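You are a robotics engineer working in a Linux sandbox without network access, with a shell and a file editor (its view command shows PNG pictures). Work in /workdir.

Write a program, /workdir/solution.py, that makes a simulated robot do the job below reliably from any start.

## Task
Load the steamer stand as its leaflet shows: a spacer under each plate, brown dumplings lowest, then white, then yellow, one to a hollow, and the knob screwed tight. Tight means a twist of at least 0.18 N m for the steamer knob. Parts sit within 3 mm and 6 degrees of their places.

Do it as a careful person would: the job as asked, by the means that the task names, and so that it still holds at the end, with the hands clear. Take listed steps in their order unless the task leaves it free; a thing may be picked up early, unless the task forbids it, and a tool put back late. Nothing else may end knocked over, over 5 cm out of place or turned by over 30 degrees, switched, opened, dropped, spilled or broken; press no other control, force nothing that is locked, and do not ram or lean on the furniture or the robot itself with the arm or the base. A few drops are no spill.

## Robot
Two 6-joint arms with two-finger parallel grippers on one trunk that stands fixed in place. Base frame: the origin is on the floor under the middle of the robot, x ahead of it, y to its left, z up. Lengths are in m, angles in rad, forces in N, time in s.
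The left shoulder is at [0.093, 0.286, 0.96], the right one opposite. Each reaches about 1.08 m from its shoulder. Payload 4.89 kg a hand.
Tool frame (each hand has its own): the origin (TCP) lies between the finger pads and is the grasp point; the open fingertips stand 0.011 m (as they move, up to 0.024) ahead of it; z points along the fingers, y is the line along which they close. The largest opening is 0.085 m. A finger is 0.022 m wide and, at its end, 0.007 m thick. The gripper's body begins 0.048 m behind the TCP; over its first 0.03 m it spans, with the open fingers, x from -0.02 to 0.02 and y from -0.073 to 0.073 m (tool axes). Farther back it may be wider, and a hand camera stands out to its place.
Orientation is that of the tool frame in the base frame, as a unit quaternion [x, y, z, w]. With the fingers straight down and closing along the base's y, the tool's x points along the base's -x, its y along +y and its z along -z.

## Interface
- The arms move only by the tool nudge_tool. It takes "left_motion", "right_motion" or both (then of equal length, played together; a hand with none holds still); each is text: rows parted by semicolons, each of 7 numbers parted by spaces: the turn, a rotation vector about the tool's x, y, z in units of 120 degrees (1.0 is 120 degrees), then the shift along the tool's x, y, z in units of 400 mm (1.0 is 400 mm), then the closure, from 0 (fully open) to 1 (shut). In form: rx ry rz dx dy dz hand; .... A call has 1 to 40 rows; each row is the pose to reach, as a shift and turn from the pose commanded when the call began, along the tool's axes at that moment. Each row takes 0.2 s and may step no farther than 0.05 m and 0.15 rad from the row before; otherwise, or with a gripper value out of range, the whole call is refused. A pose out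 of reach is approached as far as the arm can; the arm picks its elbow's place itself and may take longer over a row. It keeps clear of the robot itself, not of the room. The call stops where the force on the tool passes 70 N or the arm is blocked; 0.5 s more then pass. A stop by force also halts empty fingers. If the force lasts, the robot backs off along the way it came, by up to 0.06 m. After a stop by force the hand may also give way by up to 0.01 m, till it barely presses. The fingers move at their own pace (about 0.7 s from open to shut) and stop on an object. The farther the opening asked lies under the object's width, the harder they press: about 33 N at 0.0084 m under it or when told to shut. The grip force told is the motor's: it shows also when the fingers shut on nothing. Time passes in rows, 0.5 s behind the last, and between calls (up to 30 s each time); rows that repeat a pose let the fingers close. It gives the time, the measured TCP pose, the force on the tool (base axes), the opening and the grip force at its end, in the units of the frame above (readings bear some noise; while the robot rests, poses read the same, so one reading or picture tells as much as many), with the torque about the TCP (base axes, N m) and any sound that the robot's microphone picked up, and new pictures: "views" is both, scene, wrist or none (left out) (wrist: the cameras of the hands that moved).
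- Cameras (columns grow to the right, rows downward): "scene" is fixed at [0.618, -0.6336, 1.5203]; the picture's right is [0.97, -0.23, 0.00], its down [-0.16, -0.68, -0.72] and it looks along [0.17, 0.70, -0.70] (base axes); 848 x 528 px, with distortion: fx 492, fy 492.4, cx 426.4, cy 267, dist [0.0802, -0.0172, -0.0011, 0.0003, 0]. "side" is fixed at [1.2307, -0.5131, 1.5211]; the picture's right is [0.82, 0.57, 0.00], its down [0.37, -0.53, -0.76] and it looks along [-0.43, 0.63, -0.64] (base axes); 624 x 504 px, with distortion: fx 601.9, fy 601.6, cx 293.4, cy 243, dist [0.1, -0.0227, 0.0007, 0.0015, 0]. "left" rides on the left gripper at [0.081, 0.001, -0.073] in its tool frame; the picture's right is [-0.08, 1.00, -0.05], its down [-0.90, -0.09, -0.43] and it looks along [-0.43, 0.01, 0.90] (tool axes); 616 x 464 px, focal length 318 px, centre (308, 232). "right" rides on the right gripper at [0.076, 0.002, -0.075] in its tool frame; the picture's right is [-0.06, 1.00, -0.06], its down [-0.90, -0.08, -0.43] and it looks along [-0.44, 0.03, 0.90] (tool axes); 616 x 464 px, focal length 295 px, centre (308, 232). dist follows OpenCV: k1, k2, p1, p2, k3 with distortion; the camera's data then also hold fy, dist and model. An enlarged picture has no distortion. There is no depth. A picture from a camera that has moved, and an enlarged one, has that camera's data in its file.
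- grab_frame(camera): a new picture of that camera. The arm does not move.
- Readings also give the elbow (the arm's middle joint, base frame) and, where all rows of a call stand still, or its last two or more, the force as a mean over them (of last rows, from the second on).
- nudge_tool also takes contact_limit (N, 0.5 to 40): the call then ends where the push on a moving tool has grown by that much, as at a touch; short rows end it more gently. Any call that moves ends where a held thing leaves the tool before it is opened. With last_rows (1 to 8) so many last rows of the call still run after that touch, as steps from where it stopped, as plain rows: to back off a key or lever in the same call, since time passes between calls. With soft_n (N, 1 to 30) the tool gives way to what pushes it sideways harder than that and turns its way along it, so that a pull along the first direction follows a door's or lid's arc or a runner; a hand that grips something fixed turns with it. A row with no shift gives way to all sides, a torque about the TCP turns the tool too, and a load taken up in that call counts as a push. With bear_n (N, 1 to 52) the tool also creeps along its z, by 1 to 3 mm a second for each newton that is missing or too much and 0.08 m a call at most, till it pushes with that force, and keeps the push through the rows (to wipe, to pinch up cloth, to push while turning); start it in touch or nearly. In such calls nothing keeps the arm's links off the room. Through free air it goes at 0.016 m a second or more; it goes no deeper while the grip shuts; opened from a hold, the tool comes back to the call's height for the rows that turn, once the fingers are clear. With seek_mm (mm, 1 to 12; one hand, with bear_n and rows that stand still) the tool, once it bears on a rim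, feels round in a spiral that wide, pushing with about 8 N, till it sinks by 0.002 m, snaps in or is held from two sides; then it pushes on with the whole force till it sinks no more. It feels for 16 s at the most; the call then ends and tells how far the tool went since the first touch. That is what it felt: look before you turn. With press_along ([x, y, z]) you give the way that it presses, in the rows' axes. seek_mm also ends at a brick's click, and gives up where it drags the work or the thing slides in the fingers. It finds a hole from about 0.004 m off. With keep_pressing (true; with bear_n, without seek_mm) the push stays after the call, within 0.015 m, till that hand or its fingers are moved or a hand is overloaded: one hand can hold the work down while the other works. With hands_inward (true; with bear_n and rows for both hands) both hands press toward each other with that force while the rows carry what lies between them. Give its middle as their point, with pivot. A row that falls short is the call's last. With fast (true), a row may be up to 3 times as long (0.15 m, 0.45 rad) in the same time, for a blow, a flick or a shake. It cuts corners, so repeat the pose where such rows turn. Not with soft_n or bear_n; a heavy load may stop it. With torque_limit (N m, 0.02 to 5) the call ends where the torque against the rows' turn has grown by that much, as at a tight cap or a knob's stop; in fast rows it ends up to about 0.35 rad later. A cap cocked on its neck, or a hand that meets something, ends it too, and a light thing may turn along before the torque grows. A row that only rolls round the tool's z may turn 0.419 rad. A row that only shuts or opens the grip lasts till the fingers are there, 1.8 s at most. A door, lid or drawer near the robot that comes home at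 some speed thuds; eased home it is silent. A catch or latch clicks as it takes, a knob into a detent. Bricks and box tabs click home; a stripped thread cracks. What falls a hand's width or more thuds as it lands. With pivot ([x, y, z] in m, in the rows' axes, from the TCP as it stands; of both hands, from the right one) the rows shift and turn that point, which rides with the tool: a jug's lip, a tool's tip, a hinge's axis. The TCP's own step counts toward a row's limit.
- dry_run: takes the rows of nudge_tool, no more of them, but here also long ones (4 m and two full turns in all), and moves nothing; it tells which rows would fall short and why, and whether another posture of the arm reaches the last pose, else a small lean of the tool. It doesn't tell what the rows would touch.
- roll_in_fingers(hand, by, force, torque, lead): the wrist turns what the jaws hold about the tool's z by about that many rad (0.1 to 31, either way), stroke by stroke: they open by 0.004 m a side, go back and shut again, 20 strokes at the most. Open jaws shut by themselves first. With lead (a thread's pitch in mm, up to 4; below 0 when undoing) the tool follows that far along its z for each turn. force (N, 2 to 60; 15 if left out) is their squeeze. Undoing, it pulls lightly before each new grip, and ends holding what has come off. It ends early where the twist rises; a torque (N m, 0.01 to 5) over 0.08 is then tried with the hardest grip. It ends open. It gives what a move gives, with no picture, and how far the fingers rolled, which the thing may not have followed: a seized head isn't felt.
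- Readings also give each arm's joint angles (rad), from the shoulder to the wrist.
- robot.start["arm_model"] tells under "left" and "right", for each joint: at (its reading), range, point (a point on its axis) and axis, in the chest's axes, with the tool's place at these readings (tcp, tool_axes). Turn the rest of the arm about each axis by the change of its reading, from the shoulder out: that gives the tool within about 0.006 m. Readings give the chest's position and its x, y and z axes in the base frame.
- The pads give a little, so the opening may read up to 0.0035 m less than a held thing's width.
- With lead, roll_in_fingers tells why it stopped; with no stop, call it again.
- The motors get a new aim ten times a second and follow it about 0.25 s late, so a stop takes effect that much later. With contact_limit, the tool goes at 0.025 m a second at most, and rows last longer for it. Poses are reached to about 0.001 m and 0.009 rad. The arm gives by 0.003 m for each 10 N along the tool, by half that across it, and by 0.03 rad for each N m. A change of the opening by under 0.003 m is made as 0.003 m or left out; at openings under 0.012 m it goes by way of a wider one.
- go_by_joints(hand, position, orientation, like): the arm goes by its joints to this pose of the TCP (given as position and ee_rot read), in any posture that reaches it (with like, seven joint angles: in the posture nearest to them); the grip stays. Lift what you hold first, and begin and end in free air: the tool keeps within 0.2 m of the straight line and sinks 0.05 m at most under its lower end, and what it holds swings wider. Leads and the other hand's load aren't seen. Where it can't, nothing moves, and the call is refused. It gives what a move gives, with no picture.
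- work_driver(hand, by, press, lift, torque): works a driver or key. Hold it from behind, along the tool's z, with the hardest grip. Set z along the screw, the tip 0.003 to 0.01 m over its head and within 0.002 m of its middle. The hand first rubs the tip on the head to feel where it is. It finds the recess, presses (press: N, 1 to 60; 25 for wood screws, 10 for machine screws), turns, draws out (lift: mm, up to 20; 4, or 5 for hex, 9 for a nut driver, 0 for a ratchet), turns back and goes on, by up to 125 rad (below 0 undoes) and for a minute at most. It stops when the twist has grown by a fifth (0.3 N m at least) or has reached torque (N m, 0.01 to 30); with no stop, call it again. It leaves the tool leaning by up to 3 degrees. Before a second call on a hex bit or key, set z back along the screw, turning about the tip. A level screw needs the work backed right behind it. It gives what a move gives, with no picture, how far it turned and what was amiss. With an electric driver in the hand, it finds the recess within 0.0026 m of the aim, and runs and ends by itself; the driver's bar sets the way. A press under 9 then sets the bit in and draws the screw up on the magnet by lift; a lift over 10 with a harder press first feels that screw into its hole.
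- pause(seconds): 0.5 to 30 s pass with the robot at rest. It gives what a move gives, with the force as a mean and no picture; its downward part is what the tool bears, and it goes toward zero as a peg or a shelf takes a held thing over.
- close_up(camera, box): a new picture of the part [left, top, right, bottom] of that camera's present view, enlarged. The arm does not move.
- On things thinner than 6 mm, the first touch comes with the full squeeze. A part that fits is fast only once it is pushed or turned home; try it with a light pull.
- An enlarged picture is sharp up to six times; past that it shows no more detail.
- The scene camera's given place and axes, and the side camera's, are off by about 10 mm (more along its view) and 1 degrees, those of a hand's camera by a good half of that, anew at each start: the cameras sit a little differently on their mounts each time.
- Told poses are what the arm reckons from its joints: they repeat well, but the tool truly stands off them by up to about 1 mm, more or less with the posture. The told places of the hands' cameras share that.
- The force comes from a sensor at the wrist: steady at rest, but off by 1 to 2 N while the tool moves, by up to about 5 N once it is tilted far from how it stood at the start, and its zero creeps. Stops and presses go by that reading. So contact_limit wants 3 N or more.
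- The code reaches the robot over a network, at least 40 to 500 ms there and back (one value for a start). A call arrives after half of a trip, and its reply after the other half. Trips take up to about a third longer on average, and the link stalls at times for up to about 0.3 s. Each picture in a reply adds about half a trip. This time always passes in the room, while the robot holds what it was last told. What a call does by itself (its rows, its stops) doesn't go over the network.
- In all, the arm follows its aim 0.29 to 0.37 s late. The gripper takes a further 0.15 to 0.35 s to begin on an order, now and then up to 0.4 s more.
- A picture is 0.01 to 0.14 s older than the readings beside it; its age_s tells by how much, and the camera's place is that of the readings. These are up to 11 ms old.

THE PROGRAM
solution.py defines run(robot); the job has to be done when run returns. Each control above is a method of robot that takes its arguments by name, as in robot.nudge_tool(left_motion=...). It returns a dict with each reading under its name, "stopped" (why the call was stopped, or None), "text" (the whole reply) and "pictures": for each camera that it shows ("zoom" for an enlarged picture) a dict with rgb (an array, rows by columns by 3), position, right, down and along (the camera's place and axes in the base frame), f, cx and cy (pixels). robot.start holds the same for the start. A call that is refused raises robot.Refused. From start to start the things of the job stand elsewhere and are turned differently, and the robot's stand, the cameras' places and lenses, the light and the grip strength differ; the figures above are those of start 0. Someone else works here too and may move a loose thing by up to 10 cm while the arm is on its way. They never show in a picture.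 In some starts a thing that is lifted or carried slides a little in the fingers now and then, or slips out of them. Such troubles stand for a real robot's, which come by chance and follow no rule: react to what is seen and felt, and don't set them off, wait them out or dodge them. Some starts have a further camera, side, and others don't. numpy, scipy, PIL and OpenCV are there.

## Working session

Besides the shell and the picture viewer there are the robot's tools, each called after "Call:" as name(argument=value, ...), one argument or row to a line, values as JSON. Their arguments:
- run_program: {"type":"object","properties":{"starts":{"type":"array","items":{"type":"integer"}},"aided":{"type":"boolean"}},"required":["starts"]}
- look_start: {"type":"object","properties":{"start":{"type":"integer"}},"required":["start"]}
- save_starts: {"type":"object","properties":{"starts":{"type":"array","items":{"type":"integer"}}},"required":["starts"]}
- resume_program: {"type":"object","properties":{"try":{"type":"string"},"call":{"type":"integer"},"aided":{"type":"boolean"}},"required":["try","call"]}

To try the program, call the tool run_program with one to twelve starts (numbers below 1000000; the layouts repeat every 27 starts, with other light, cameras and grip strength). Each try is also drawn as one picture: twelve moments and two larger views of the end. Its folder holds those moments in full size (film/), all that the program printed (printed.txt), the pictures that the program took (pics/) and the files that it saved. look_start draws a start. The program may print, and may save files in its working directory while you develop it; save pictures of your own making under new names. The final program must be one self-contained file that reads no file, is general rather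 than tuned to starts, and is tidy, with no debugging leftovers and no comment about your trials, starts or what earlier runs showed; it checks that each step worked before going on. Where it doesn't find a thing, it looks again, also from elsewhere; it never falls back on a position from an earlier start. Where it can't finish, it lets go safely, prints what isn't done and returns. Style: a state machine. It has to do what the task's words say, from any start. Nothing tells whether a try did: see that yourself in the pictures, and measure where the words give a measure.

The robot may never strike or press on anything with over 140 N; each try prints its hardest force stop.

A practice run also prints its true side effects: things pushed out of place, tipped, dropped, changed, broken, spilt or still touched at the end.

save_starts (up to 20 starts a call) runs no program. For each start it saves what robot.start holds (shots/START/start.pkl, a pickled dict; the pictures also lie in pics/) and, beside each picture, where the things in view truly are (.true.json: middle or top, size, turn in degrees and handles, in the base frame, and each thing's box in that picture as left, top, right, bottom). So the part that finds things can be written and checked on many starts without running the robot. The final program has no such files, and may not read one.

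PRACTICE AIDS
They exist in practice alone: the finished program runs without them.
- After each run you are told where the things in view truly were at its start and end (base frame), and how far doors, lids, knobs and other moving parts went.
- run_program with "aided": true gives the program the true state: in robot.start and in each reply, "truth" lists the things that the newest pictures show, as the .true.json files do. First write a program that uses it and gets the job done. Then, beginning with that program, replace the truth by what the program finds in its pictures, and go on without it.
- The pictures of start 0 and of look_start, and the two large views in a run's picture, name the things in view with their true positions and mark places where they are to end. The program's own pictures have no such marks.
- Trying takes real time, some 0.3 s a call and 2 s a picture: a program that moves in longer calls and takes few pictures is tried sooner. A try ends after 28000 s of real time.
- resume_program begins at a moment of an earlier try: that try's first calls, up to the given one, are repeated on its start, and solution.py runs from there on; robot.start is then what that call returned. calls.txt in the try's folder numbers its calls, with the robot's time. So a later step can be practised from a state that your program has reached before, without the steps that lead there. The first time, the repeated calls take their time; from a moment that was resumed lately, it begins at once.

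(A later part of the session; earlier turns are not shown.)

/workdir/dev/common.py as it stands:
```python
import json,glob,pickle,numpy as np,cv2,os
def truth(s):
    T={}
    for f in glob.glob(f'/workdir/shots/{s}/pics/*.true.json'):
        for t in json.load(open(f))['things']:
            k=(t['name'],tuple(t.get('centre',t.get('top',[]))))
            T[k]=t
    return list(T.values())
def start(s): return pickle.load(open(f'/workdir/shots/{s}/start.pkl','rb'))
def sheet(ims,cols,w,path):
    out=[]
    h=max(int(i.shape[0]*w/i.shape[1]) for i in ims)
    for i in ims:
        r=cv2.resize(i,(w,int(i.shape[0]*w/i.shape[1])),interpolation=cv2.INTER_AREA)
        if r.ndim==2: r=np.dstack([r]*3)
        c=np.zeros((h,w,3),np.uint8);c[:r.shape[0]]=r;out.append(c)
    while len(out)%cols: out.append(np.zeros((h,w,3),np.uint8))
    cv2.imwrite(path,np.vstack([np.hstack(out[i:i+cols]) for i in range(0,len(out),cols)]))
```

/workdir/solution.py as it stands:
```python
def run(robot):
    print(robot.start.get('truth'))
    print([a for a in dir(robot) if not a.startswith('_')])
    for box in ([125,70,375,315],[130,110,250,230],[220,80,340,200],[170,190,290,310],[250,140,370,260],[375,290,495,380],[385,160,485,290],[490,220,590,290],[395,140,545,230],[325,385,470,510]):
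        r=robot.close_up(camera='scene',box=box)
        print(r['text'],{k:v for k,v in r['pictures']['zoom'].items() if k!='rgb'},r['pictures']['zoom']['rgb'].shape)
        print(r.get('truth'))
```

```bash
cd /workdir/dev; python3 -c "
from common import *
from scipy.spatial.transform import Rotation as Ro
A=[]
for s in range(27):
    st=start(s)
    for h in ('left','right'):
        R=Ro.from_quat(st[h+'_ee_rot']).as_matrix();p=np.array(st[h+'_position']);c=st['pictures'][h]
        A.append(np.r_[R.T@(c['position']-p),R.T@c['along'],R.T@c['right'],c['f'],'dist' in c,c['cx'],c['cy']])
A=np.array(A);np.set_printoptions(precision=3,suppress=True,linewidth=150)
print(A.min(0));print(A.mean(0));print(A.max(0))
print([ (round(start(s)['pictures']['scene']['f']),) for s in range(27)])
print([ start(s)['chest position'] for s in range(5)])
"
cat > lib0.py <<'E'
import numpy as np, cv2, pickle, time
from scipy.spatial.transform import Rotation as Rot
np.set_printoptions(precision=4, suppress=True, linewidth=160)
DOWN = np.diag([-1.0, 1.0, -1.0])
def rz(a): return Rot.from_rotvec([0, 0, a]).as_matrix()
def ry(a): return Rot.from_rotvec([0, a, 0]).as_matrix()
def rx(a): return Rot.from_rotvec([a, 0, 0]).as_matrix()
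def att(yaw, tilt=0.0, roll=0.0): return rz(np.radians(yaw)) @ ry(-np.radians(tilt)) @ rx(np.radians(roll)) @ DOWN
LOG=open('log.txt','w')
def log(*a):
    print(*a,file=LOG); LOG.flush()
class Bot:
    def __init__(s, robot):
        s.r = robot; s.last = robot.start; s.grip = {'left': 0.0, 'right': 0.0}; s.n=0; s.truth=robot.start.get('truth')
    def take(s, r):
        if 'left_position' in r: s.last = r
        if r.get('truth'): s.truth=r['truth']
        return r
    def pose(s, h):
        return np.array(s.last[h + '_position']), Rot.from_quat(s.last[h + '_ee_rot']).as_matrix()
    def move(s, h, p=None, R=None, grip=None, step=0.04, turn=0.13, hold=0, **kw):
        p0, R0 = s.pose(h)
        p = p0 if p is None else np.array(p, float); R = R0 if R is None else R
        if grip is not None: s.grip[h] = grip
        d = R0.T @ (p - p0); w = Rot.from_matrix(R0.T @ R).as_rotvec()
        n = int(max(1, np.ceil(np.linalg.norm(d) / step), np.ceil(np.linalg.norm(w) / turn)))
        ts=[(i+1)/n for i in range(n)]+[1]*hold
        rows = '; '.join(' '.join('%.6f' % v for v in np.r_[w * t / np.radians(120), d * t / 0.4, s.grip[h]]) for t in ts[:40])
        r=s.take(s.r.nudge_tool(**{h + '_motion': rows}, **kw))
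        if n>40 and not r['stopped']: return s.move(h,p,R,None,step,turn,hold,**kw)
        return r
    def st(s,h,tag=''):
        l=s.last
        log(tag,'t',l['time_s'],'p',l[h+'_position'],'F',l[h+'_ft_force'],'T',l[h+'_ft_torque'],'gap',l[h+'_finger_gap'],'gf',l[h+'_finger_force'],l['stopped'],[x for x in l['text'].split('\n') if not x.startswith(('left_','right_','time_s','chest'))])
    def save(s,pic,tag):
        pic=dict(pic); pic['poses']={h:s.pose(h) for h in('left','right')}; pic['truth']=s.truth
        pickle.dump(pic,open('p%03d_%s.pkl'%(s.n,tag),'wb')); s.n+=1
        return pic
    def shot(s,cam,tag=''):
        r=s.take(s.r.grab_frame(camera=cam)); return s.save(r['pictures'][cam],cam+tag)
    def zoom(s,cam,box,tag=''):
        r=s.take(s.r.close_up(camera=cam,box=[int(b) for b in box])); return s.save(r['pictures']['zoom'],cam+'z'+tag)
    def things(s,n): return [t for t in s.truth if n in t['name']]
def proj(c,P):
    d=np.asarray(P)-c['position']; z=d@c['along']
    return np.stack([c['f']*(d@c['right'])/z+c['cx'],c['f']*(d@c['down'])/z+c['cy']],-1)
def zoom_at(b,cam,P,half,tag=''):
    c=b.r.start['pictures'][cam]; u=proj(c,P); r=half*c['f']/np.linalg.norm(P-c['position'])
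    return b.zoom(cam,[u[0]-r,u[1]-r,u[0]+r,u[1]+r],tag)
E
cat > e1.py <<'E'
def run(robot):
    b=Bot(robot); t0=time.time()
    st=b.things('stand')[0]; z0=st['foot_top_z'][0]
    pl=b.things('plate')[0]; dm=b.things('jaggery')[1]
    for g in (0.1,0.2,0.3,0.4,0.5,0.6,0.7,0.8,0.9,1.0,0.5,0.51,0.52,0.54,0.56,0.58,0.0):
        b.move('right',grip=g); b.st('right','g%.2f'%g)
    log('real',time.time()-t0)
    log(b.last['text'])
    # left camera looks at right gripper from the side
    b.move('right',[0.62,-0.15,1.0],att(0))
    b.move('left',[0.62,0.25,1.16],att(-90,60)); b.st('left'); log(b.last['text'])
    r=robot.grab_frame(camera='left'); log(list(r.keys()),r['text'])
    b.zoom('left',[158,82,458,382])
    b.move('right',R=att(90),grip=0.6)
    b.zoom('left',[158,82,458,382])
    b.move('right',[0.62,-0.35,1.0],att(0),grip=0)
    b.move('left',[0.65,0.25,1.05],att(0),grip=1)
    log('real',time.time()-t0)
    # probe the hollows
    c=np.array(pl['centre'])
    for k in range(4):
        a=np.radians(pl['yaw']+90*k)
        q=c+0.048*np.array([np.cos(a),np.sin(a),0])
        b.move('left',[q[0],q[1],z0+0.07],att(0))
        b.move('left',[q[0],q[1],z0+0.02],step=0.002,contact_limit=3); b.st('left','probe%d'%k)
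        if k<2: zoom_at(b,'scene',c,0.09)
        b.move('left',[q[0],q[1],z0+0.07])
    q=np.array([0.70,0.09,0])
    b.move('left',[q[0],q[1],z0+0.07],att(0))
    b.move('left',[q[0],q[1],z0+0.01],step=0.002,contact_limit=3); b.st('left','table'); log(b.last['text'])
    b.move('left',[q[0],q[1],z0+0.3],grip=0)
    # stand
    s=np.array(st['centre']); top=st['foot_top_z'][1]
    b.move('left',[s[0],s[1],top+0.05],att(0),grip=0.5)
    b.move('left',[s[0],s[1],top-0.025],hold=3); b.st('left','at rod')
    b.move('left',grip=1,hold=3); b.st('left','grip rod')
    b.move('left',[s[0],s[1],top-0.015],step=0.005,hold=3); b.st('left','lifted')
    b.move('left',[0.73,0.06,top-0.015],step=0.02,hold=3); b.st('left','moved')
    b.move('left',[0.73,0.06,top-0.015],att(50),hold=3); b.st('left','turned')
    b.move('left',[0.73,0.06,top-0.03],step=0.002,contact_limit=4); b.st('left','down')
    b.move('left',grip=0.3); b.move('left',[0.73,0.06,top+0.08])
    log('real',time.time()-t0)
E
cat lib0.py e1.py > ../solution.py
```

```text
[  0.075  -0.007  -0.08   -0.502  -0.07    0.864  -0.103   0.992  -0.084 263.3     0.    308.    232.   ]
[  0.08   -0.001  -0.077  -0.427  -0.001   0.902   0.003   0.997   0.003 299.146   0.    308.    232.   ]
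[  0.087   0.006  -0.073  -0.352   0.071   0.935   0.112   1.      0.107 333.4     0.    308.    232.   ]
[(492,), (591,), (486,), (443,), (725,), (561,), (601,), (559,), (493,), (725,), (472,), (718,), (558,), (564,), (534,), (725,), (490,), (493,), (607,), (540,), (710,), (536,), (490,), (704,), (523,), (583,), (466,)]
[[0.0, 0.0, 0.96], [-0.0, -0.0001, 0.9601], [0.0001, -0.0, 0.96], [0.0, 0.0001, 0.9601], [0.0001, -0.0, 0.96]]
```

Call:
run_program(
  starts=[6],
  aided=true,
)

```text
start 6: the program ran to its end; ended at 115 s after 51 calls; force stops 0; side effects: none; picture: runs/004_start6/film.png
truly, at the start (base frame, m): steamer stand middle [0.812, 0.062, 0.837], turned -8.0 degrees; spacer tube middle [0.641, -0.221, 0.751], turned -73.0 degrees; steamer plate middle [0.712, 0.226, 0.754], turned -47.0 degrees; jaggery dumpling middle [0.805, -0.141, 0.754], turned -172.0 degrees; jaggery dumpling middle [0.8, -0.198, 0.754], turned 21.0 degrees; jaggery dumpling middle [0.851, -0.24, 0.754], turned -11.0 degrees; jaggery dumpling middle [0.86, -0.135, 0.754], turned -59.0 degrees; spacer tube middle [0.619, -0.118, 0.751], turned -133.0 degrees; steamer plate middle [0.663, 0.421, 0.754], turned -50.0 degrees; rice dumpling middle [0.801, -0.247, 0.759], turned 155.0 degrees; rice dumpling middle [0.927, -0.191, 0.759], turned -49.0 degrees; rice dumpling middle [0.879, -0.185, 0.759], turned 15.0 degrees; rice dumpling middle [0.874, -0.317, 0.759], turned 153.0 degrees; spacer tube middle [0.682, -0.03, 0.751], turned 44.0 degrees; steamer plate middle [0.871, 0.32, 0.754], turned -45.0 degrees; saffron dumpling middle [0.929, -0.132, 0.761], turned -75.0 degrees
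truly, at the end (base frame, m): steamer stand middle [0.731, 0.059, 0.837], turned 39.0 degrees; spacer tube middle [0.641, -0.221, 0.751], turned -73.0 degrees; steamer plate middle [0.712, 0.226, 0.754], turned -47.0 degrees; jaggery dumpling middle [0.805, -0.141, 0.754], turned -172.0 degrees; jaggery dumpling middle [0.8, -0.198, 0.754], turned 21.0 degrees; jaggery dumpling middle [0.851, -0.24, 0.754], turned -11.0 degrees; jaggery dumpling middle [0.86, -0.135, 0.754], turned -59.0 degrees; spacer tube middle [0.619, -0.118, 0.751], turned -133.0 degrees; steamer plate middle [0.663, 0.421, 0.754], turned -50.0 degrees; rice dumpling middle [0.801, -0.247, 0.759], turned 155.0 degrees; rice dumpling middle [0.927, -0.191, 0.759], turned -49.0 degrees; rice dumpling middle [0.879, -0.185, 0.759], turned 15.0 degrees; rice dumpling middle [0.874, -0.317, 0.759], turned 153.0 degrees; spacer tube middle [0.682, -0.03, 0.751], turned 44.0 degrees; steamer plate middle [0.871, 0.32, 0.754], turned -45.0 degrees; saffron dumpling middle [0.929, -0.132, 0.761], turned -75.0 degrees
```

```bash
cd /workdir; d=$(ls -d runs/* | tail -1); ls $d; cat $d/log.txt
```

```text
calls.txt
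film
film.png
log.txt
p000_leftz.pkl
p001_leftz.pkl
p002_scenez.pkl
p003_scenez.pkl
pics
printed.txt
solution.py
g0.10 t 1.3 p [0.6795, -0.3723, 1.0199] F [0.1, 0.2, 0.1] T [-0.02, 0.01, 0.0] gap 0.0764 gf 0.2 None ["right joints allow a turn about the tool's z of: [3.142, -2.793]"]
g0.20 t 3.0 p [0.6795, -0.3723, 1.0199] F [-0.4, 0.0, 0.0] T [0.0, -0.05, 0.0] gap 0.0684 gf 0.1 None ["right joints allow a turn about the tool's z of: [3.142, -2.793]"]
g0.30 t 4.6 p [0.6795, -0.3723, 1.0199] F [0.1, -0.2, 0.0] T [0.03, 0.01, 0.0] gap 0.0592 gf 0.1 None ["right joints allow a turn about the tool's z of: [3.142, -2.793]"]
g0.40 t 6.3 p [0.6795, -0.3723, 1.0199] F [0.3, -0.1, 0.2] T [0.01, 0.05, -0.01] gap 0.0512 gf 0.0 None ["right joints allow a turn about the tool's z of: [3.142, -2.793]"]
g0.50 t 7.7 p [0.6795, -0.3723, 1.0199] F [0.1, 0.1, 0.0] T [-0.01, 0.02, 0.0] gap 0.0424 gf 0.1 None ["right joints allow a turn about the tool's z of: [3.142, -2.793]"]
g0.60 t 9.4 p [0.6795, -0.3723, 1.0199] F [0.3, -0.2, 0.2] T [0.02, 0.04, 0.0] gap 0.0345 gf 0.1 None ["right joints allow a turn about the tool's z of: [3.142, -2.793]"]
g0.70 t 11.1 p [0.6795, -0.3723, 1.0199] F [0.0, 0.0, 0.2] T [0.0, -0.01, 0.0] gap 0.0256 gf 0.1 None ["right joints allow a turn about the tool's z of: [3.142, -2.793]"]
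g0.80 t 12.7 p [0.6795, -0.3723, 1.0199] F [0.0, -0.1, 0.1] T [0.02, 0.0, 0.0] gap 0.0175 gf 0.0 None ["right joints allow a turn about the tool's z of: [3.142, -2.793]"]
g0.90 t 14.3 p [0.6795, -0.3723, 1.0199] F [0.3, 0.1, 0.1] T [-0.01, 0.03, 0.0] gap 0.0088 gf 0.1 None ["right joints allow a turn about the tool's z of: [3.142, -2.793]"]
g1.00 t 16.0 p [0.6795, -0.3723, 1.0199] F [0.2, -0.2, 0.0] T [0.02, 0.04, 0.0] gap 0.0 gf 25.7 None ["right joints allow a turn about the tool's z of: [3.142, -2.793]"]
g0.50 t 17.8 p [0.6795, -0.3723, 1.0199] F [0.4, 0.2, 0.0] T [-0.03, 0.07, 0.0] gap 0.0424 gf 0.0 None ["right joints allow a turn about the tool's z of: [3.142, -2.793]"]
g0.51 t 19.1 p [0.6795, -0.3723, 1.0199] F [-0.1, -0.2, -0.1] T [0.03, -0.01, 0.0] gap 0.0424 gf 0.0 None ["right joints allow a turn about the tool's z of: [3.142, -2.793]"]
g0.52 t 20.3 p [0.6795, -0.3723, 1.0199] F [0.2, -0.4, -0.2] T [0.07, 0.02, 0.0] gap 0.0424 gf 0.1 None ["right joints allow a turn about the tool's z of: [3.142, -2.793]"]
g0.54 t 22.3 p [0.6795, -0.3723, 1.0199] F [0.0, -0.1, -0.1] T [0.02, 0.0, -0.01] gap 0.0393 gf 0.0 None ["right joints allow a turn about the tool's z of: [3.142, -2.793]"]
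g0.56 t 24.2 p [0.6795, -0.3723, 1.0199] F [-0.1, -0.1, 0.3] T [0.01, -0.01, -0.01] gap 0.0364 gf 0.0 None ["right joints allow a turn about the tool's z of: [3.142, -2.793]"]
g0.58 t 25.5 p [0.6795, -0.3723, 1.0199] F [-0.1, 0.0, 0.3] T [0.01, -0.01, 0.0] gap 0.0364 gf 0.1 None ["right joints allow a turn about the tool's z of: [3.142, -2.793]"]
g0.00 t 27.5 p [0.6795, -0.3723, 1.0199] F [0.3, -0.3, 0.3] T [0.04, 0.04, 0.0] gap 0.0852 gf 0.1 None ["right joints allow a turn about the tool's z of: [3.142, -2.793]"]
real 14.066600561141968
time_s: 27.5
left_position: [0.5345, 0.1668, 1.0496]
left_ee_rot: [-0.001, 1.0, 0.0, 0.0]
left_ft_force: [-0.1, -0.1, -0.1]
left_mean force: [0.14, -0.12, -0.14]
left_ft_torque: [0.02, -0.02, 0.01]
left_finger_gap: 0.0852
left_finger_force: 0.0
left_joint angles: [0.239, 0.094, 0.0, 1.712, 1.805, 1.571, 0.241]
left_elbow: [0.0972, 0.404, 1.3829]
right_position: [0.6795, -0.3723, 1.0199]
right_ee_rot: [0.0, 1.0, 0.0, 0.001]
right_ft_force: [0.3, -0.3, 0.3]
right_mean force: [0.01, -0.02, 0.12]
right_ft_torque: [0.04, 0.04, 0.0]
right_finger_gap: 0.0852
right_finger_force: 0.1
right_joint angles: [-0.141, 0.307, 0.0, 1.531, 1.84, 1.571, -0.141]
right_elbow: [0.1881, -0.4309, 1.3649]
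right joints allow a turn about the tool's z of: [3.142, -2.793]
chest position: [-0.0001, -0.0001, 0.9601]
chest axes: [[1.0, 0.0, 0.0], [0.0, 1.0, 0.0], [0.0, 0.0, 1.0]]
 t 34.0 p [0.6201, 0.2492, 1.1603] F [-4.9, 0.9, 0.5] T [-0.04, -0.35, 0.61] gap 0.0852 gf 0.1 None ["left joints allow a turn about the tool's z of: [0.873, -5.061]"]
time_s: 34.0
left_position: [0.6201, 0.2492, 1.1603]
left_ee_rot: [0.612, 0.612, -0.353, 0.355]
left_ft_force: [-4.9, 0.9, 0.5]
left_ft_torque: [-0.04, -0.35, 0.61]
left_finger_gap: 0.0852
left_finger_force: 0.1
left_joint angles: [-0.311, 0.161, 0.0, 1.543, 1.218, 0.599, -2.14]
left_elbow: [0.127, 0.434, 1.3802]
right_position: [0.62, -0.1501, 1.0004]
right_ee_rot: [0.0, 1.0, 0.0, 0.001]
right_ft_force: [0.1, 0.0, 0.6]
right_ft_torque: [0.0, 0.02, 0.01]
right_finger_gap: 0.0852
right_finger_force: 0.1
right_joint angles: [0.232, 0.321, 0.0, 1.564, 1.887, 1.571, 0.232]
right_elbow: [0.1889, -0.382, 1.3631]
left joints allow a turn about the tool's z of: [0.873, -5.061]
chest position: [-0.0001, -0.0001, 0.9601]
chest axes: [[1.0, 0.0, 0.0], [0.0, 1.0, 0.0], [0.0, 0.0, 1.0]]
['stopped', 'text', 'taken', 'truth', 'pictures'] taken
real 25.614030361175537
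probe0 t 55.2 p [0.7455, 0.1907, 0.7659] F [0.2, 0.5, 0.1] T [-0.01, 0.08, 0.03] gap 0.0 gf 18.3 stopped in row 24 (left hand): the force on the tool changed by as much as was asked; the commanded pose now lies on the row's line, as far along as the tool got ["left joints allow a turn about the tool's z of: [3.142, -2.793]", "stopped in row 24 (left hand): the force on the tool changed by as much as was asked; the commanded pose now lies on the row's line, as far along as the tool got"]
probe1 t 64.5 p [0.748, 0.2592, 0.7658] F [-0.2, -0.5, 1.0] T [0.03, 0.03, 0.02] gap 0.0 gf 18.4 stopped in row 25 (left hand): the force on the tool changed by as much as was asked; the commanded pose now lies on the row's line, as far along as the tool got ["left joints allow a turn about the tool's z of: [2.967, -2.967]", "stopped in row 25 (left hand): the force on the tool changed by as much as was asked; the commanded pose now lies on the row's line, as far along as the tool got"]
probe2 t 73.9 p [0.6792, 0.2607, 0.7653] F [-0.7, -0.1, 1.0] T [0.02, -0.11, 0.03] gap 0.0 gf 21.7 stopped in row 25 (left hand): the force on the tool changed by as much as was asked; the commanded pose now lies on the row's line, as far along as the tool got ["left joints allow a turn about the tool's z of: [2.967, -2.967]", "stopped in row 25 (left hand): the force on the tool changed by as much as was asked; the commanded pose now lies on the row's line, as far along as the tool got"]
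probe3 t 82.6 p [0.6773, 0.1928, 0.7653] F [0.1, -0.3, 1.0] T [0.04, -0.01, 0.02] gap 0.0 gf 22.2 stopped in row 25 (left hand): the force on the tool changed by as much as was asked; the commanded pose now lies on the row's line, as far along as the tool got ["left joints allow a turn about the tool's z of: [3.142, -2.793]", "stopped in row 25 (left hand): the force on the tool changed by as much as was asked; the commanded pose now lies on the row's line, as far along as the tool got"]
table t 92.0 p [0.7003, 0.0904, 0.7624] F [-0.1, -0.2, 1.0] T [0.05, -0.04, 0.03] gap 0.0 gf 18.6 stopped in row 27 (left hand): the force on the tool changed by as much as was asked; the commanded pose now lies on the row's line, as far along as the tool got ["left joints allow a turn about the tool's z of: [3.316, -2.618]", "stopped in row 27 (left hand): the force on the tool changed by as much as was asked; the commanded pose now lies on the row's line, as far along as the tool got"]
time_s: 92.0
left_position: [0.7003, 0.0904, 0.7624]
left_ee_rot: [-0.003, 1.0, -0.003, 0.0]
left_ft_force: [-0.1, -0.2, 1.0]
left_ft_torque: [0.05, -0.04, 0.03]
left_finger_gap: 0.0
left_finger_force: 18.6
left_joint angles: [0.286, 0.803, 0.0, 1.463, 2.265, 1.566, 0.291]
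left_elbow: [0.3509, 0.3271, 1.255]
right_position: [0.6194, -0.35, 1.0]
right_ee_rot: [0.0, 1.0, -0.001, 0.0]
right_ft_force: [-0.2, 0.7, 0.2]
right_ft_torque: [-0.11, -0.02, 0.01]
right_finger_gap: 0.0852
right_finger_force: 0.0
right_joint angles: [-0.115, 0.188, 0.0, 1.735, 1.923, 1.573, -0.115]
right_elbow: [0.1402, -0.422, 1.3771]
left joints allow a turn about the tool's z of: [3.316, -2.618]
chest position: [-0.0001, -0.0001, 0.9601]
chest axes: [[1.0, 0.0, 0.0], [0.0, 1.0, 0.0], [0.0, 0.0, 1.0]]
stopped in row 27 (left hand): the force on the tool changed by as much as was asked; the commanded pose now lies on the row's line, as far along as the tool got
at rod t 98.4 p [0.8123, 0.062, 0.9106] F [0.2, -0.2, 0.5] T [0.04, 0.02, 0.02] gap 0.0424 gf 0.0 None ["left joints allow a turn about the tool's z of: [3.316, -2.793]"]
grip rod t 100.9 p [0.8122, 0.0618, 0.9107] F [-0.2, -0.5, 0.6] T [-0.02, 0.03, 0.03] gap 0.0081 gf 32.0 None ["left joints allow a turn about the tool's z of: [3.316, -2.793]"]
lifted t 103.1 p [0.8121, 0.0617, 0.9203] F [-0.3, -0.2, -9.4] T [0.05, -0.05, 0.0] gap 0.0081 gf 32.3 None ["left joints allow a turn about the tool's z of: [3.316, -2.793]"]
moved t 105.8 p [0.7299, 0.0602, 0.9213] F [0.1, 0.2, -9.4] T [0.0, -0.03, 0.02] gap 0.0081 gf 31.5 None ["left joints allow a turn about the tool's z of: [3.316, -2.618]"]
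turned t 108.8 p [0.7297, 0.0598, 0.9206] F [0.2, -0.3, -9.1] T [0.07, 0.02, 0.01] gap 0.0081 gf 32.2 None ["left joints allow a turn about the tool's z of: [4.189, -1.745]"]
down t 111.4 p [0.7308, 0.0599, 0.9106] F [0.4, -0.1, -7.4] T [0.03, 0.09, 0.04] gap 0.0081 gf 31.6 stopped in row 8 (left hand): the force on the tool changed by as much as was asked; the commanded pose now lies on the row's line, as far along as the tool got ["left joints allow a turn about the tool's z of: [4.189, -1.745]", "stopped in row 8 (left hand): the force on the tool changed by as much as was asked; the commanded pose now lies on the row's line, as far along as the tool got"]
real 70.11946153640747
```

```bash
cd /workdir/dev; cat >> common.py <<'E'
from scipy.spatial.transform import Rotation as Rot
np.set_printoptions(precision=4, suppress=True, linewidth=160)
def last(k=-1): return sorted(glob.glob('/workdir/runs/*'))[k]
def pk(d,pat='*'): return [pickle.load(open(f,'rb')) for f in sorted(glob.glob(f'{d}/p{pat}.pkl'))]
def bgr(p): return np.ascontiguousarray(p['rgb'][...,::-1])
def proj(c,P):
    d=np.asarray(P)-c['position']; z=d@c['along']
    return np.stack([c['f']*(d@c['right'])/z+c['cx'],c['f']*(d@c['down'])/z+c['cy']],-1)
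def gam(im,g=0.6): return (255*(im/255.)**g).astype(np.uint8)
def line(im,U,col=(0,255,255)): cv2.polylines(im,[np.round(np.asarray(U)*16).astype(np.int32)],False,col,1,cv2.LINE_AA,4)
E
python3 -c "
from common import *
P=pk(last())
ims=[]
for k,p in enumerate(P[:2]):
    im=gam(bgr(p)); im=cv2.resize(im,None,fx=1.5,fy=1.5); o,R=p['poses']['right']
    ax=R[:,k]
    for z in np.arange(-0.24,0.03,0.02):
        U=1.5*proj(p,[o+R[:,2]*z-0.12*ax,o+R[:,2]*z+0.12*ax]); line(im,U,(0,160,160)); cv2.putText(im,'%d'%round(z*1000),tuple(U[0].astype(int)),0,0.45,(0,255,255))
    for x in np.arange(-0.12,0.121,0.02):
        U=1.5*proj(p,[o+R[:,2]*0.03+x*ax,o-R[:,2]*0.24+x*ax]); line(im,U,(0,160,160)); cv2.putText(im,'%d'%round(x*100),tuple(U[0].astype(int)),0,0.45,(0,255,255))
    ims.append(im)
sheet(ims,2,924,'/workdir/pics/a.png'); print(P[0]['rgb'].shape,P[0]['f'],P[0]['cx'],P[0]['cy'])"
```

```text
(464, 616, 3) 511.5 308.0 232.0
```

View /workdir/pics/a.png

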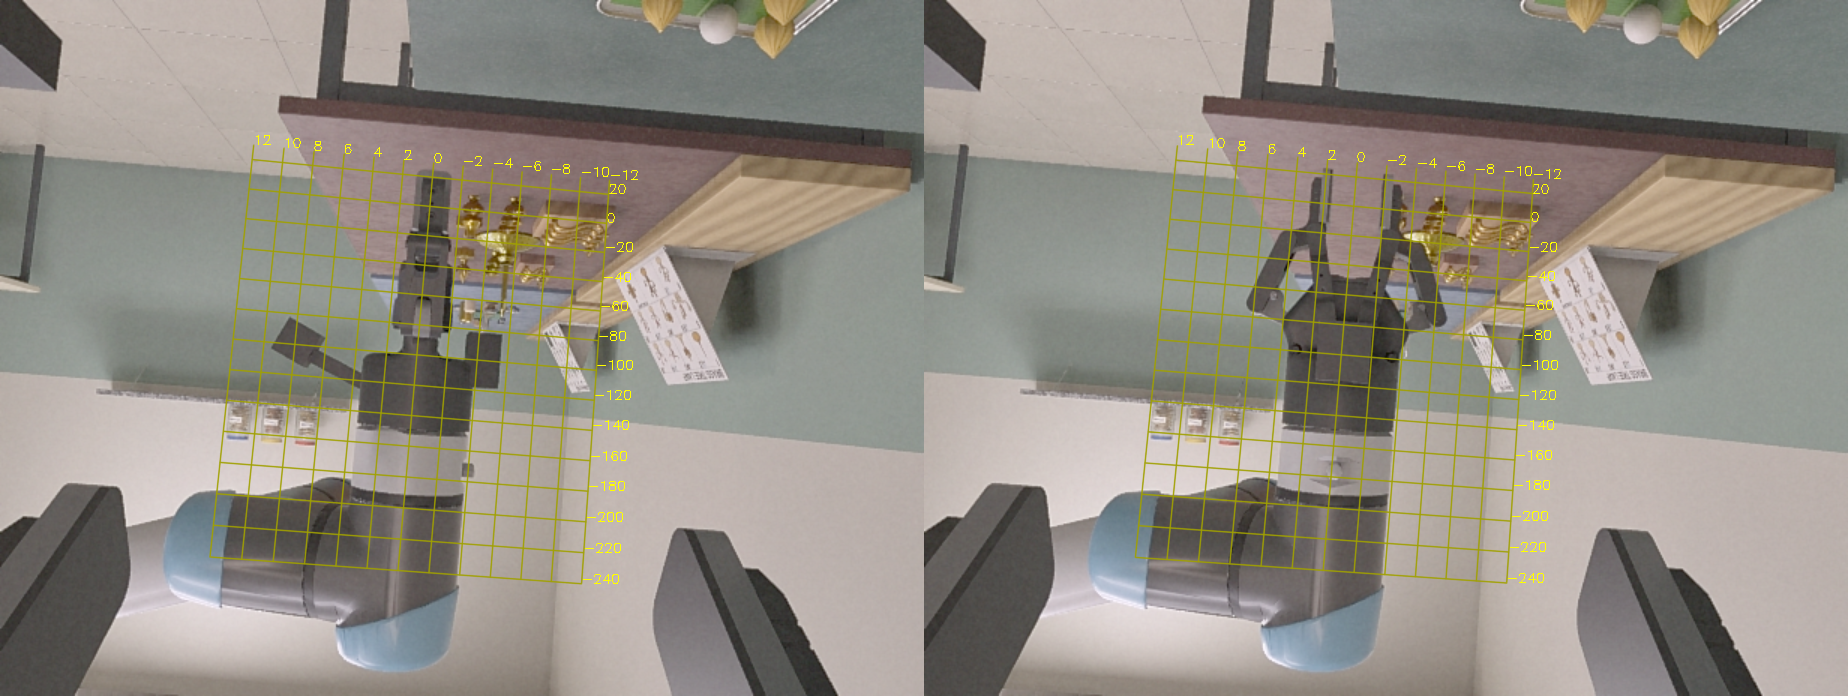

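```bash
cd /workdir/dev; sed -i "s/if not x.startswith(('left_','right_','time_s','chest'))/if not x.startswith(('left_','right_','time_s','chest','left joints','right joints','stopped'))/; s/l\['stopped'\],\[x/(l['stopped'] or '')[:70],[x/; s/'F',l\[h+'_ft_force'\]/'F',l.get(h+'_mean force',l[h+'_ft_force'])/" lib0.py
cat > e2.py <<'E'
def clos(g): return float(np.clip(1-g/0.0852,0,1))
def run(robot):
    b=Bot(robot); h='right'
    D=b.things('dumpling')
    tests=[(D[1],(-1,0,1,2),0),(D[0],(3,4),0),(D[2],(6,30),20),(D[4],(-1,0,1,2),0),(D[7],(3,5),0),(D[8],(0,1,2,3),0)]
    for d,us,_ in tests:
        c=np.array(d['centre']); w=d['size'][0]; z0=d['foot_top_z'][0]
        others=np.array([e['centre'][:2] for e in D if e is not d])
        def clear(y):
            v=np.array([-np.sin(np.radians(y)),np.cos(np.radians(y))])
            return min(np.linalg.norm(others-(c[:2]+s*0.027*v),axis=1).min() for s in(1,-1))
        yaw=max(range(-70,111,10),key=clear)
        R=att(yaw)
        zt=z0+(0.010 if 'rice' in d['name'] else 0.007)+0.0215
        b.move(h,[c[0],c[1],zt+0.06],R,grip=clos(w+0.012))
        b.move(h,[c[0],c[1],zt],R,step=0.02,hold=3); b.st(h,'== '+d['name']+' w %.3f'%w)
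        for u in us:
            b.move(h,grip=clos(w+0.006))
            b.move(h,grip=clos(w-u/1000),hold=3); b.st(h,' u%d ask %.4f'%(u,w-u/1000))
        b.move(h,[c[0],c[1],zt+0.006],R,step=0.003,hold=5); b.st(h,'lift')
        b.zoom(h,[188,210,428,390])
        log([ (t['centre'],t['tilt']) for t in b.things('dumpling') if np.linalg.norm(np.array(t['centre'])-c)<0.02],d['centre'])
        b.move(h,grip=clos(w+0.012))
        b.zoom(h,[188,210,428,390])
        log([ t for t in b.things('dumpling') if np.linalg.norm(np.array(t['centre'])-c)<0.02])
        b.move(h,[c[0],c[1],zt+0.06],R)
E
cat lib0.py e2.py > ../solution.py
```

```text
(no output)
```

Call:
run_program(
  starts=[6],
  aided=true,
)

```text
start 6: the program ran to its end; ended at 144 s after 78 calls; force stops 0; side effects: ds jaggery2 broken; picture: runs/005_start6/film.png
truly, at the start (base frame, m): steamer stand middle [0.812, 0.062, 0.837], turned -8.0 degrees; spacer tube middle [0.641, -0.221, 0.751], turned -73.0 degrees; steamer plate middle [0.712, 0.226, 0.754], turned -47.0 degrees; jaggery dumpling middle [0.805, -0.141, 0.754], turned -172.0 degrees; jaggery dumpling middle [0.8, -0.198, 0.754], turned 21.0 degrees; jaggery dumpling middle [0.851, -0.24, 0.754], turned -11.0 degrees; jaggery dumpling middle [0.86, -0.135, 0.754], turned -59.0 degrees; spacer tube middle [0.619, -0.118, 0.751], turned -133.0 degrees; steamer plate middle [0.663, 0.421, 0.754], turned -50.0 degrees; rice dumpling middle [0.801, -0.247, 0.759], turned 155.0 degrees; rice dumpling middle [0.927, -0.191, 0.759], turned -49.0 degrees; rice dumpling middle [0.879, -0.185, 0.759], turned 15.0 degrees; rice dumpling middle [0.874, -0.317, 0.759], turned 153.0 degrees; spacer tube middle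 [0.682, -0.03, 0.751], turned 44.0 degrees; steamer plate middle [0.871, 0.32, 0.754], turned -45.0 degrees; saffron dumpling middle [0.929, -0.132, 0.761], turned -75.0 degrees
truly, at the end (base frame, m): steamer stand middle [0.812, 0.062, 0.837], turned -8.0 degrees; spacer tube middle [0.641, -0.221, 0.751], turned -73.0 degrees; steamer plate middle [0.712, 0.226, 0.754], turned -47.0 degrees; jaggery dumpling middle [0.806, -0.142, 0.754], turned -171.0 degrees; jaggery dumpling middle [0.799, -0.198, 0.754], turned 20.0 degrees; jaggery dumpling middle [0.851, -0.241, 0.754], turned -10.0 degrees; jaggery dumpling middle [0.86, -0.135, 0.754], turned -59.0 degrees; spacer tube middle [0.619, -0.118, 0.751], turned -133.0 degrees; steamer plate middle [0.663, 0.421, 0.754], turned -50.0 degrees; rice dumpling middle [0.802, -0.247, 0.759], turned 154.0 degrees; rice dumpling middle [0.927, -0.191, 0.759], turned -49.0 degrees; rice dumpling middle [0.879, -0.185, 0.759], turned 15.0 degrees; rice dumpling middle [0.874, -0.317, 0.759], turned 155.0 degrees; spacer tube middle [0.682, -0.03, 0.751], turned 44.0 degrees; steamer plate middle [0.871, 0.32, 0.754], turned -45.0 degrees; saffron dumpling middle [0.929, -0.133, 0.761], turned -75.0 degrees
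```

```bash
cd /workdir; d=$(ls -d runs/* | tail -1); cat $d/log.txt | sed 's/T \[[^]]*\]//'; cd dev; python3 -c "
from common import *
P=pk(last()); sheet([bgr(p) for p in P],4,450,'/workdir/pics/a.png')"
```

```text
== jaggery dumpling w 0.037 t 6.0 p [0.8001, -0.198, 0.7719] F [0.43, 0.07, 0.57]  gap 0.0491 gf 0.0  []
 u-1 ask 0.0380 t 9.9 p [0.8001, -0.198, 0.7721] F [0.39, 0.06, 0.8]  gap 0.0384 gf 0.2  []
 u0 ask 0.0370 t 13.6 p [0.8001, -0.198, 0.7721] F [0.43, 0.08, 0.81]  gap 0.0372 gf 0.0  []
 u1 ask 0.0360 t 17.3 p [0.8001, -0.198, 0.7721] F [0.48, 0.05, 0.83]  gap 0.0368 gf 1.2  []
 u2 ask 0.0350 t 21.2 p [0.8001, -0.198, 0.7722] F [0.44, 0.13, 1.05]  gap 0.0348 gf 1.0  []
lift t 23.6 p [0.8001, -0.1981, 0.7766] F [0.45, 0.2, -0.15]  gap 0.0348 gf 0.6  []
[([0.8, -0.198, 0.759], 0)] [0.8, -0.198, 0.754]
[{'name': 'jaggery dumpling', 'centre': [0.799, -0.198, 0.754], 'size': [0.037, 0.037, 0.023], 'yaw': 20.0, 'tilt': 0, 'foot_top_z': [0.743, 0.766]}]
== jaggery dumpling w 0.037 t 33.1 p [0.8046, -0.1417, 0.7717] F [0.4, 0.52, 0.71]  gap 0.0488 gf 0.1  []
 u3 ask 0.0340 t 36.8 p [0.8045, -0.1416, 0.7718] F [0.24, 0.69, 1.28]  gap 0.0345 gf 1.8  []
 u4 ask 0.0330 t 40.9 p [0.8045, -0.1416, 0.7721] F [0.41, 0.54, 1.4]  gap 0.0328 gf 2.9  []
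lift t 43.4 p [0.8053, -0.1412, 0.7773] F [-0.34, 0.16, -0.05]  gap 0.0328 gf 2.8  []
[([0.805, -0.141, 0.759], 1)] [0.805, -0.141, 0.754]
[{'name': 'jaggery dumpling', 'centre': [0.806, -0.142, 0.754], 'size': [0.037, 0.037, 0.023], 'yaw': -171.0, 'tilt': 0, 'foot_top_z': [0.743, 0.766]}]
== jaggery dumpling w 0.037 t 51.7 p [0.8513, -0.2399, 0.7715] F [0.18, 0.25, 0.42]  gap 0.0497 gf 0.1  []
 u6 ask 0.0310 t 55.6 p [0.8513, -0.2398, 0.772] F [0.06, 0.33, 1.34]  gap 0.0324 gf 3.8  []
 u30 ask 0.0070 t 59.5 p [0.8513, -0.2395, 0.7723] F [0.07, 0.41, 2.22]  gap 0.0168 gf 26.0  []
lift t 62.0 p [0.8513, -0.2402, 0.7765] F [0.23, 0.36, 0.22]  gap 0.0156 gf 21.8  []
[([0.851, -0.241, 0.758], 0)] [0.851, -0.24, 0.754]
[{'name': 'jaggery dumpling', 'centre': [0.851, -0.241, 0.754], 'size': [0.037, 0.037, 0.023], 'yaw': -10.0, 'tilt': 0, 'foot_top_z': [0.743, 0.766]}]
== rice dumpling w 0.035 t 70.9 p [0.8007, -0.2471, 0.7739] F [-0.11, 0.3, 0.43]  gap 0.0464 gf 0.0  []
 u-1 ask 0.0360 t 74.6 p [0.8008, -0.2471, 0.774] F [-0.3, 0.25, 0.58]  gap 0.0364 gf 0.1  []
 u0 ask 0.0350 t 78.5 p [0.8008, -0.2471, 0.774] F [-0.37, 0.26, 0.52]  gap 0.0356 gf 0.0  []
 u1 ask 0.0340 t 82.2 p [0.8008, -0.2471, 0.774] F [-0.41, 0.25, 0.52]  gap 0.0345 gf 0.2  []
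 u2 ask 0.0330 t 86.1 p [0.8008, -0.2471, 0.7741] F [-0.48, 0.28, 0.71]  gap 0.0331 gf 0.9  []
lift t 88.7 p [0.8019, -0.2465, 0.7802] F [-0.05, 0.19, -0.48]  gap 0.0331 gf 0.7  []
[([0.802, -0.247, 0.765], 0)] [0.801, -0.247, 0.759]
[{'name': 'rice dumpling', 'centre': [0.802, -0.247, 0.759], 'size': [0.035, 0.035, 0.032], 'yaw': 154.0, 'tilt': 0, 'foot_top_z': [0.743, 0.775]}]
== rice dumpling w 0.035 t 99.6 p [0.8736, -0.3172, 0.7751] F [-0.13, 0.68, 0.26]  gap 0.0468 gf 0.0  []
 u3 ask 0.0320 t 103.5 p [0.8736, -0.3171, 0.7753] F [-0.35, 0.77, 0.7]  gap 0.0328 gf 0.8  []
 u5 ask 0.0300 t 107.6 p [0.8736, -0.3171, 0.7748] F [-0.51, 0.72, 1.23]  gap 0.0312 gf 3.0  []
lift t 110.1 p [0.8743, -0.3167, 0.78] F [-0.4, 0.54, -0.43]  gap 0.0312 gf 2.8  []
[([0.874, -0.317, 0.764], 1)] [0.874, -0.317, 0.759]
[{'name': 'rice dumpling', 'centre': [0.874, -0.317, 0.759], 'size': [0.035, 0.035, 0.032], 'yaw': 155.0, 'tilt': 0, 'foot_top_z': [0.743, 0.775]}]
== saffron dumpling w 0.037 t 121.3 p [0.929, -0.1321, 0.7716] F [-0.04, 0.76, 0.08]  gap 0.0476 gf 0.1  []
 u0 ask 0.0370 t 124.8 p [0.9292, -0.1321, 0.772] F [-0.17, 0.65, -0.08]  gap 0.0364 gf 0.1  []
 u1 ask 0.0360 t 128.5 p [0.9293, -0.1321, 0.772] F [-0.14, 0.58, -0.13]  gap 0.0364 gf 0.1  []
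 u2 ask 0.0350 t 132.3 p [0.9293, -0.1321, 0.7715] F [-0.13, 0.55, 0.11]  gap 0.0352 gf 0.2 stopped in row 4 (right hand): the held thing left the tool; the comma []
 u3 ask 0.0340 t 136.7 p [0.9293, -0.1321, 0.7719] F [0.15, 0.49, 0.05]  gap 0.0376 gf 1.4 stopped in row 4 (right hand): the held thing left the tool; the comma []
lift t 139.1 p [0.9294, -0.1318, 0.777] F [-0.23, 0.76, -0.41]  gap 0.0345 gf 1.2  []
[([0.929, -0.133, 0.766], 0)] [0.929, -0.132, 0.761]
[{'name': 'saffron dumpling', 'centre': [0.929, -0.133, 0.761], 'size': [0.037, 0.037, 0.037], 'yaw': -75.0, 'tilt': 0, 'foot_top_z': [0.743, 0.78]}]
```

View /workdir/pics/a.png

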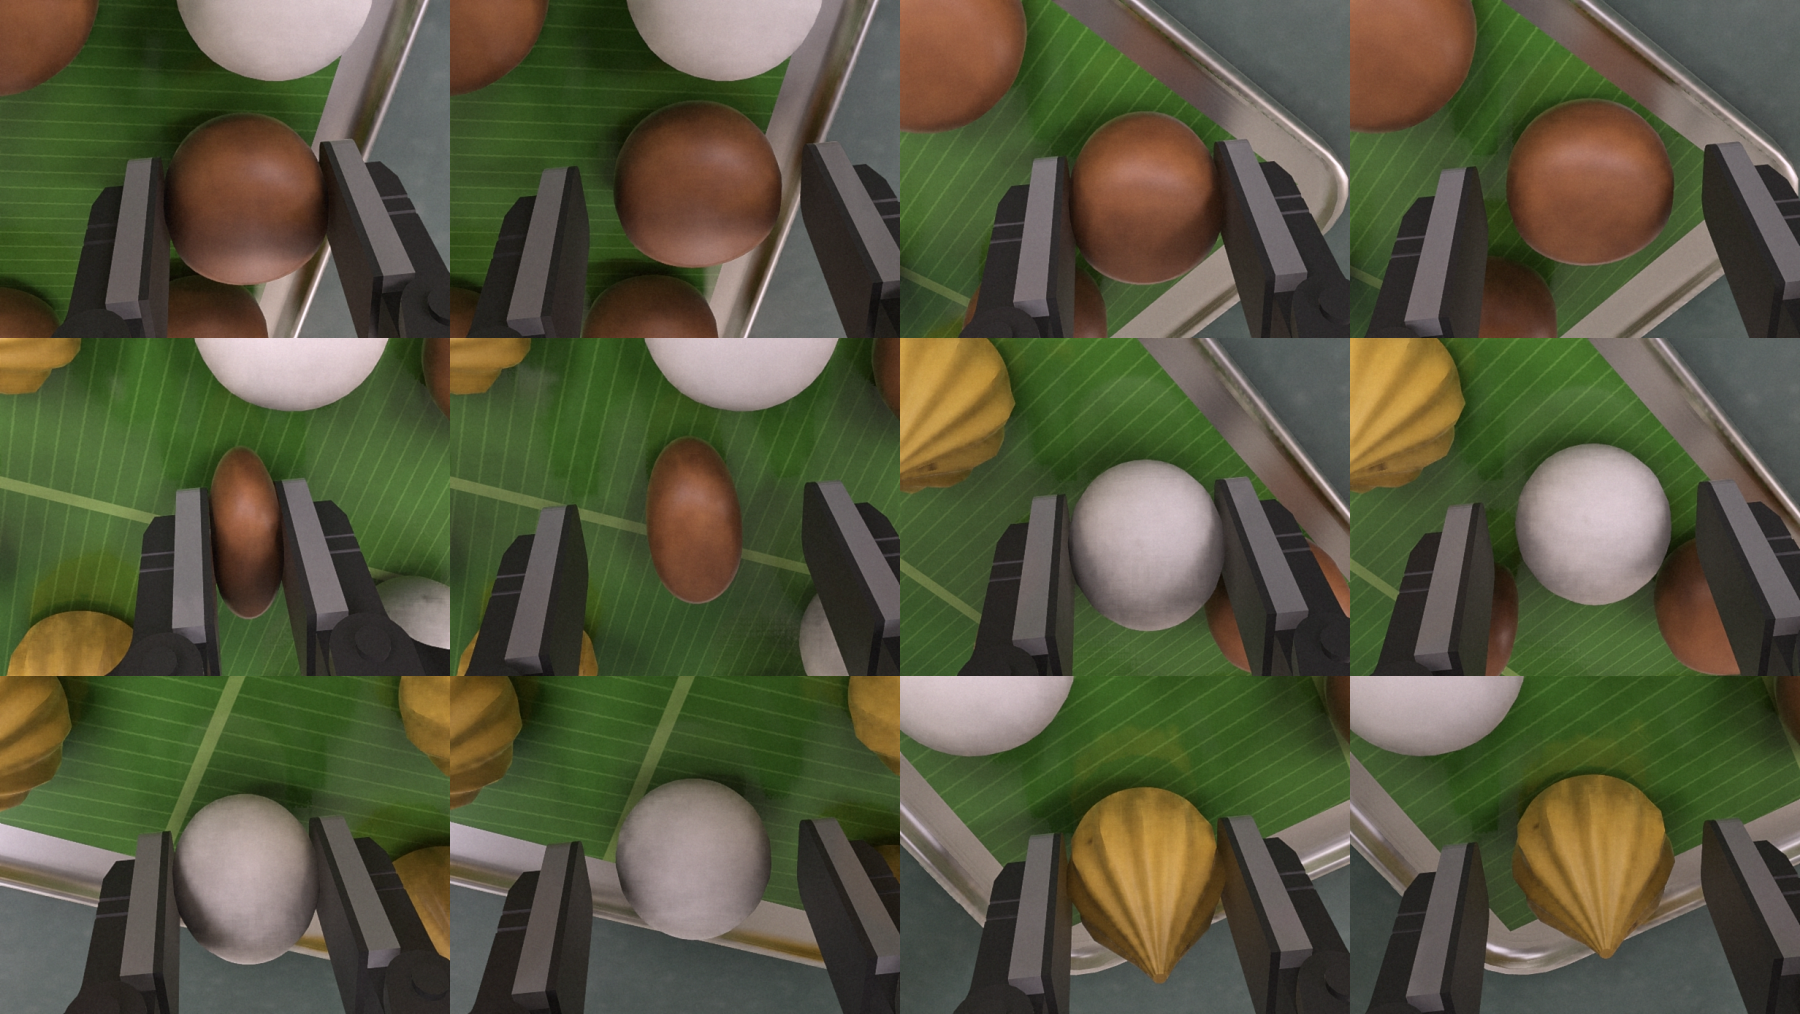

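```bash
cd /workdir/dev; cat > e3.py <<'E'
def clos(g): return float(np.clip(1-g/0.0852,0,1))
def handcam(b,h):
    s=b.r.start; c=s['pictures'][h]; R0=Rot.from_quat(s[h+'_ee_rot']).as_matrix(); p0=np.array(s[h+'_position']); p,R=b.pose(h); Q=R@R0.T
    return dict(c,position=p+Q@(c['position']-p0),right=Q@c['right'],down=Q@c['down'],along=Q@c['along'])
def hz(b,h,P,half,tag):
    c=handcam(b,h); u=proj(c,P); r=half*c['f']/((P-c['position'])@c['along'])
    return b.zoom(h,[u[0]-r,u[1]-r,u[0]+r,u[1]+r],tag)
def run(robot):
    b=Bot(robot)
    T=b.truth
    st=b.things('stand')[0]; z0=st['foot_top_z'][0]; S=np.array(st['centre']); S[2]=z0
    pl=np.array(b.things('plate')[0]['centre']); D=np.mean([d['centre'] for d in b.things('dump')],0)
    for h in('left','right'):
        b.shot(h,'open'); b.zoom(h,[0,232,308,464],'openL'); b.zoom(h,[308,232,616,464],'openR')
        b.move(h,grip=clos(0.04)); b.st(h); b.zoom(h,[154,232,462,464],'mid')
        b.move(h,grip=clos(0.015)); b.st(h); b.zoom(h,[154,232,462,464],'small')
        b.move(h,grip=0)
    for h,sg,tg in(('left',1,pl),('right',-1,D)):
        o='right' if h=='left' else 'left'
        b.move(o,[0.55,-sg*0.5,1.1],att(0))
        for k,(x,y) in enumerate([(0.7,0.55),(0.7,0.3),(0.7,0.05)]):
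            b.move(h,[x,sg*y,1.1],att(0,-10),hold=2); b.shot(h,'survey')
        for k,(yaw,tilt,roll,d) in enumerate([(0,0,0,0.2),(60,0,0,0.22),(-60,0,0,0.22),(130*-sg,0,0,0.24),(0,30,0,0.2),(0,-25,0,0.24),(0,0,0,0.08)]):
            R=att(yaw,tilt,roll); p=tg-R[:,2]*d+R[:,0]*(d-0.08)*0.3
            p[2]=max(p[2],z0+0.25) if d>0.1 else p[2]
            if d<0.1: b.move(h,p+[0,0,0.15],R)
            b.move(h,p,R,hold=2); b.st(h); b.shot(h,'ba')
        b.move(h,p+[0,0,0.2],R)
E
cat lib0.py e3.py > ../solution.py
```

```text
(no output)
```

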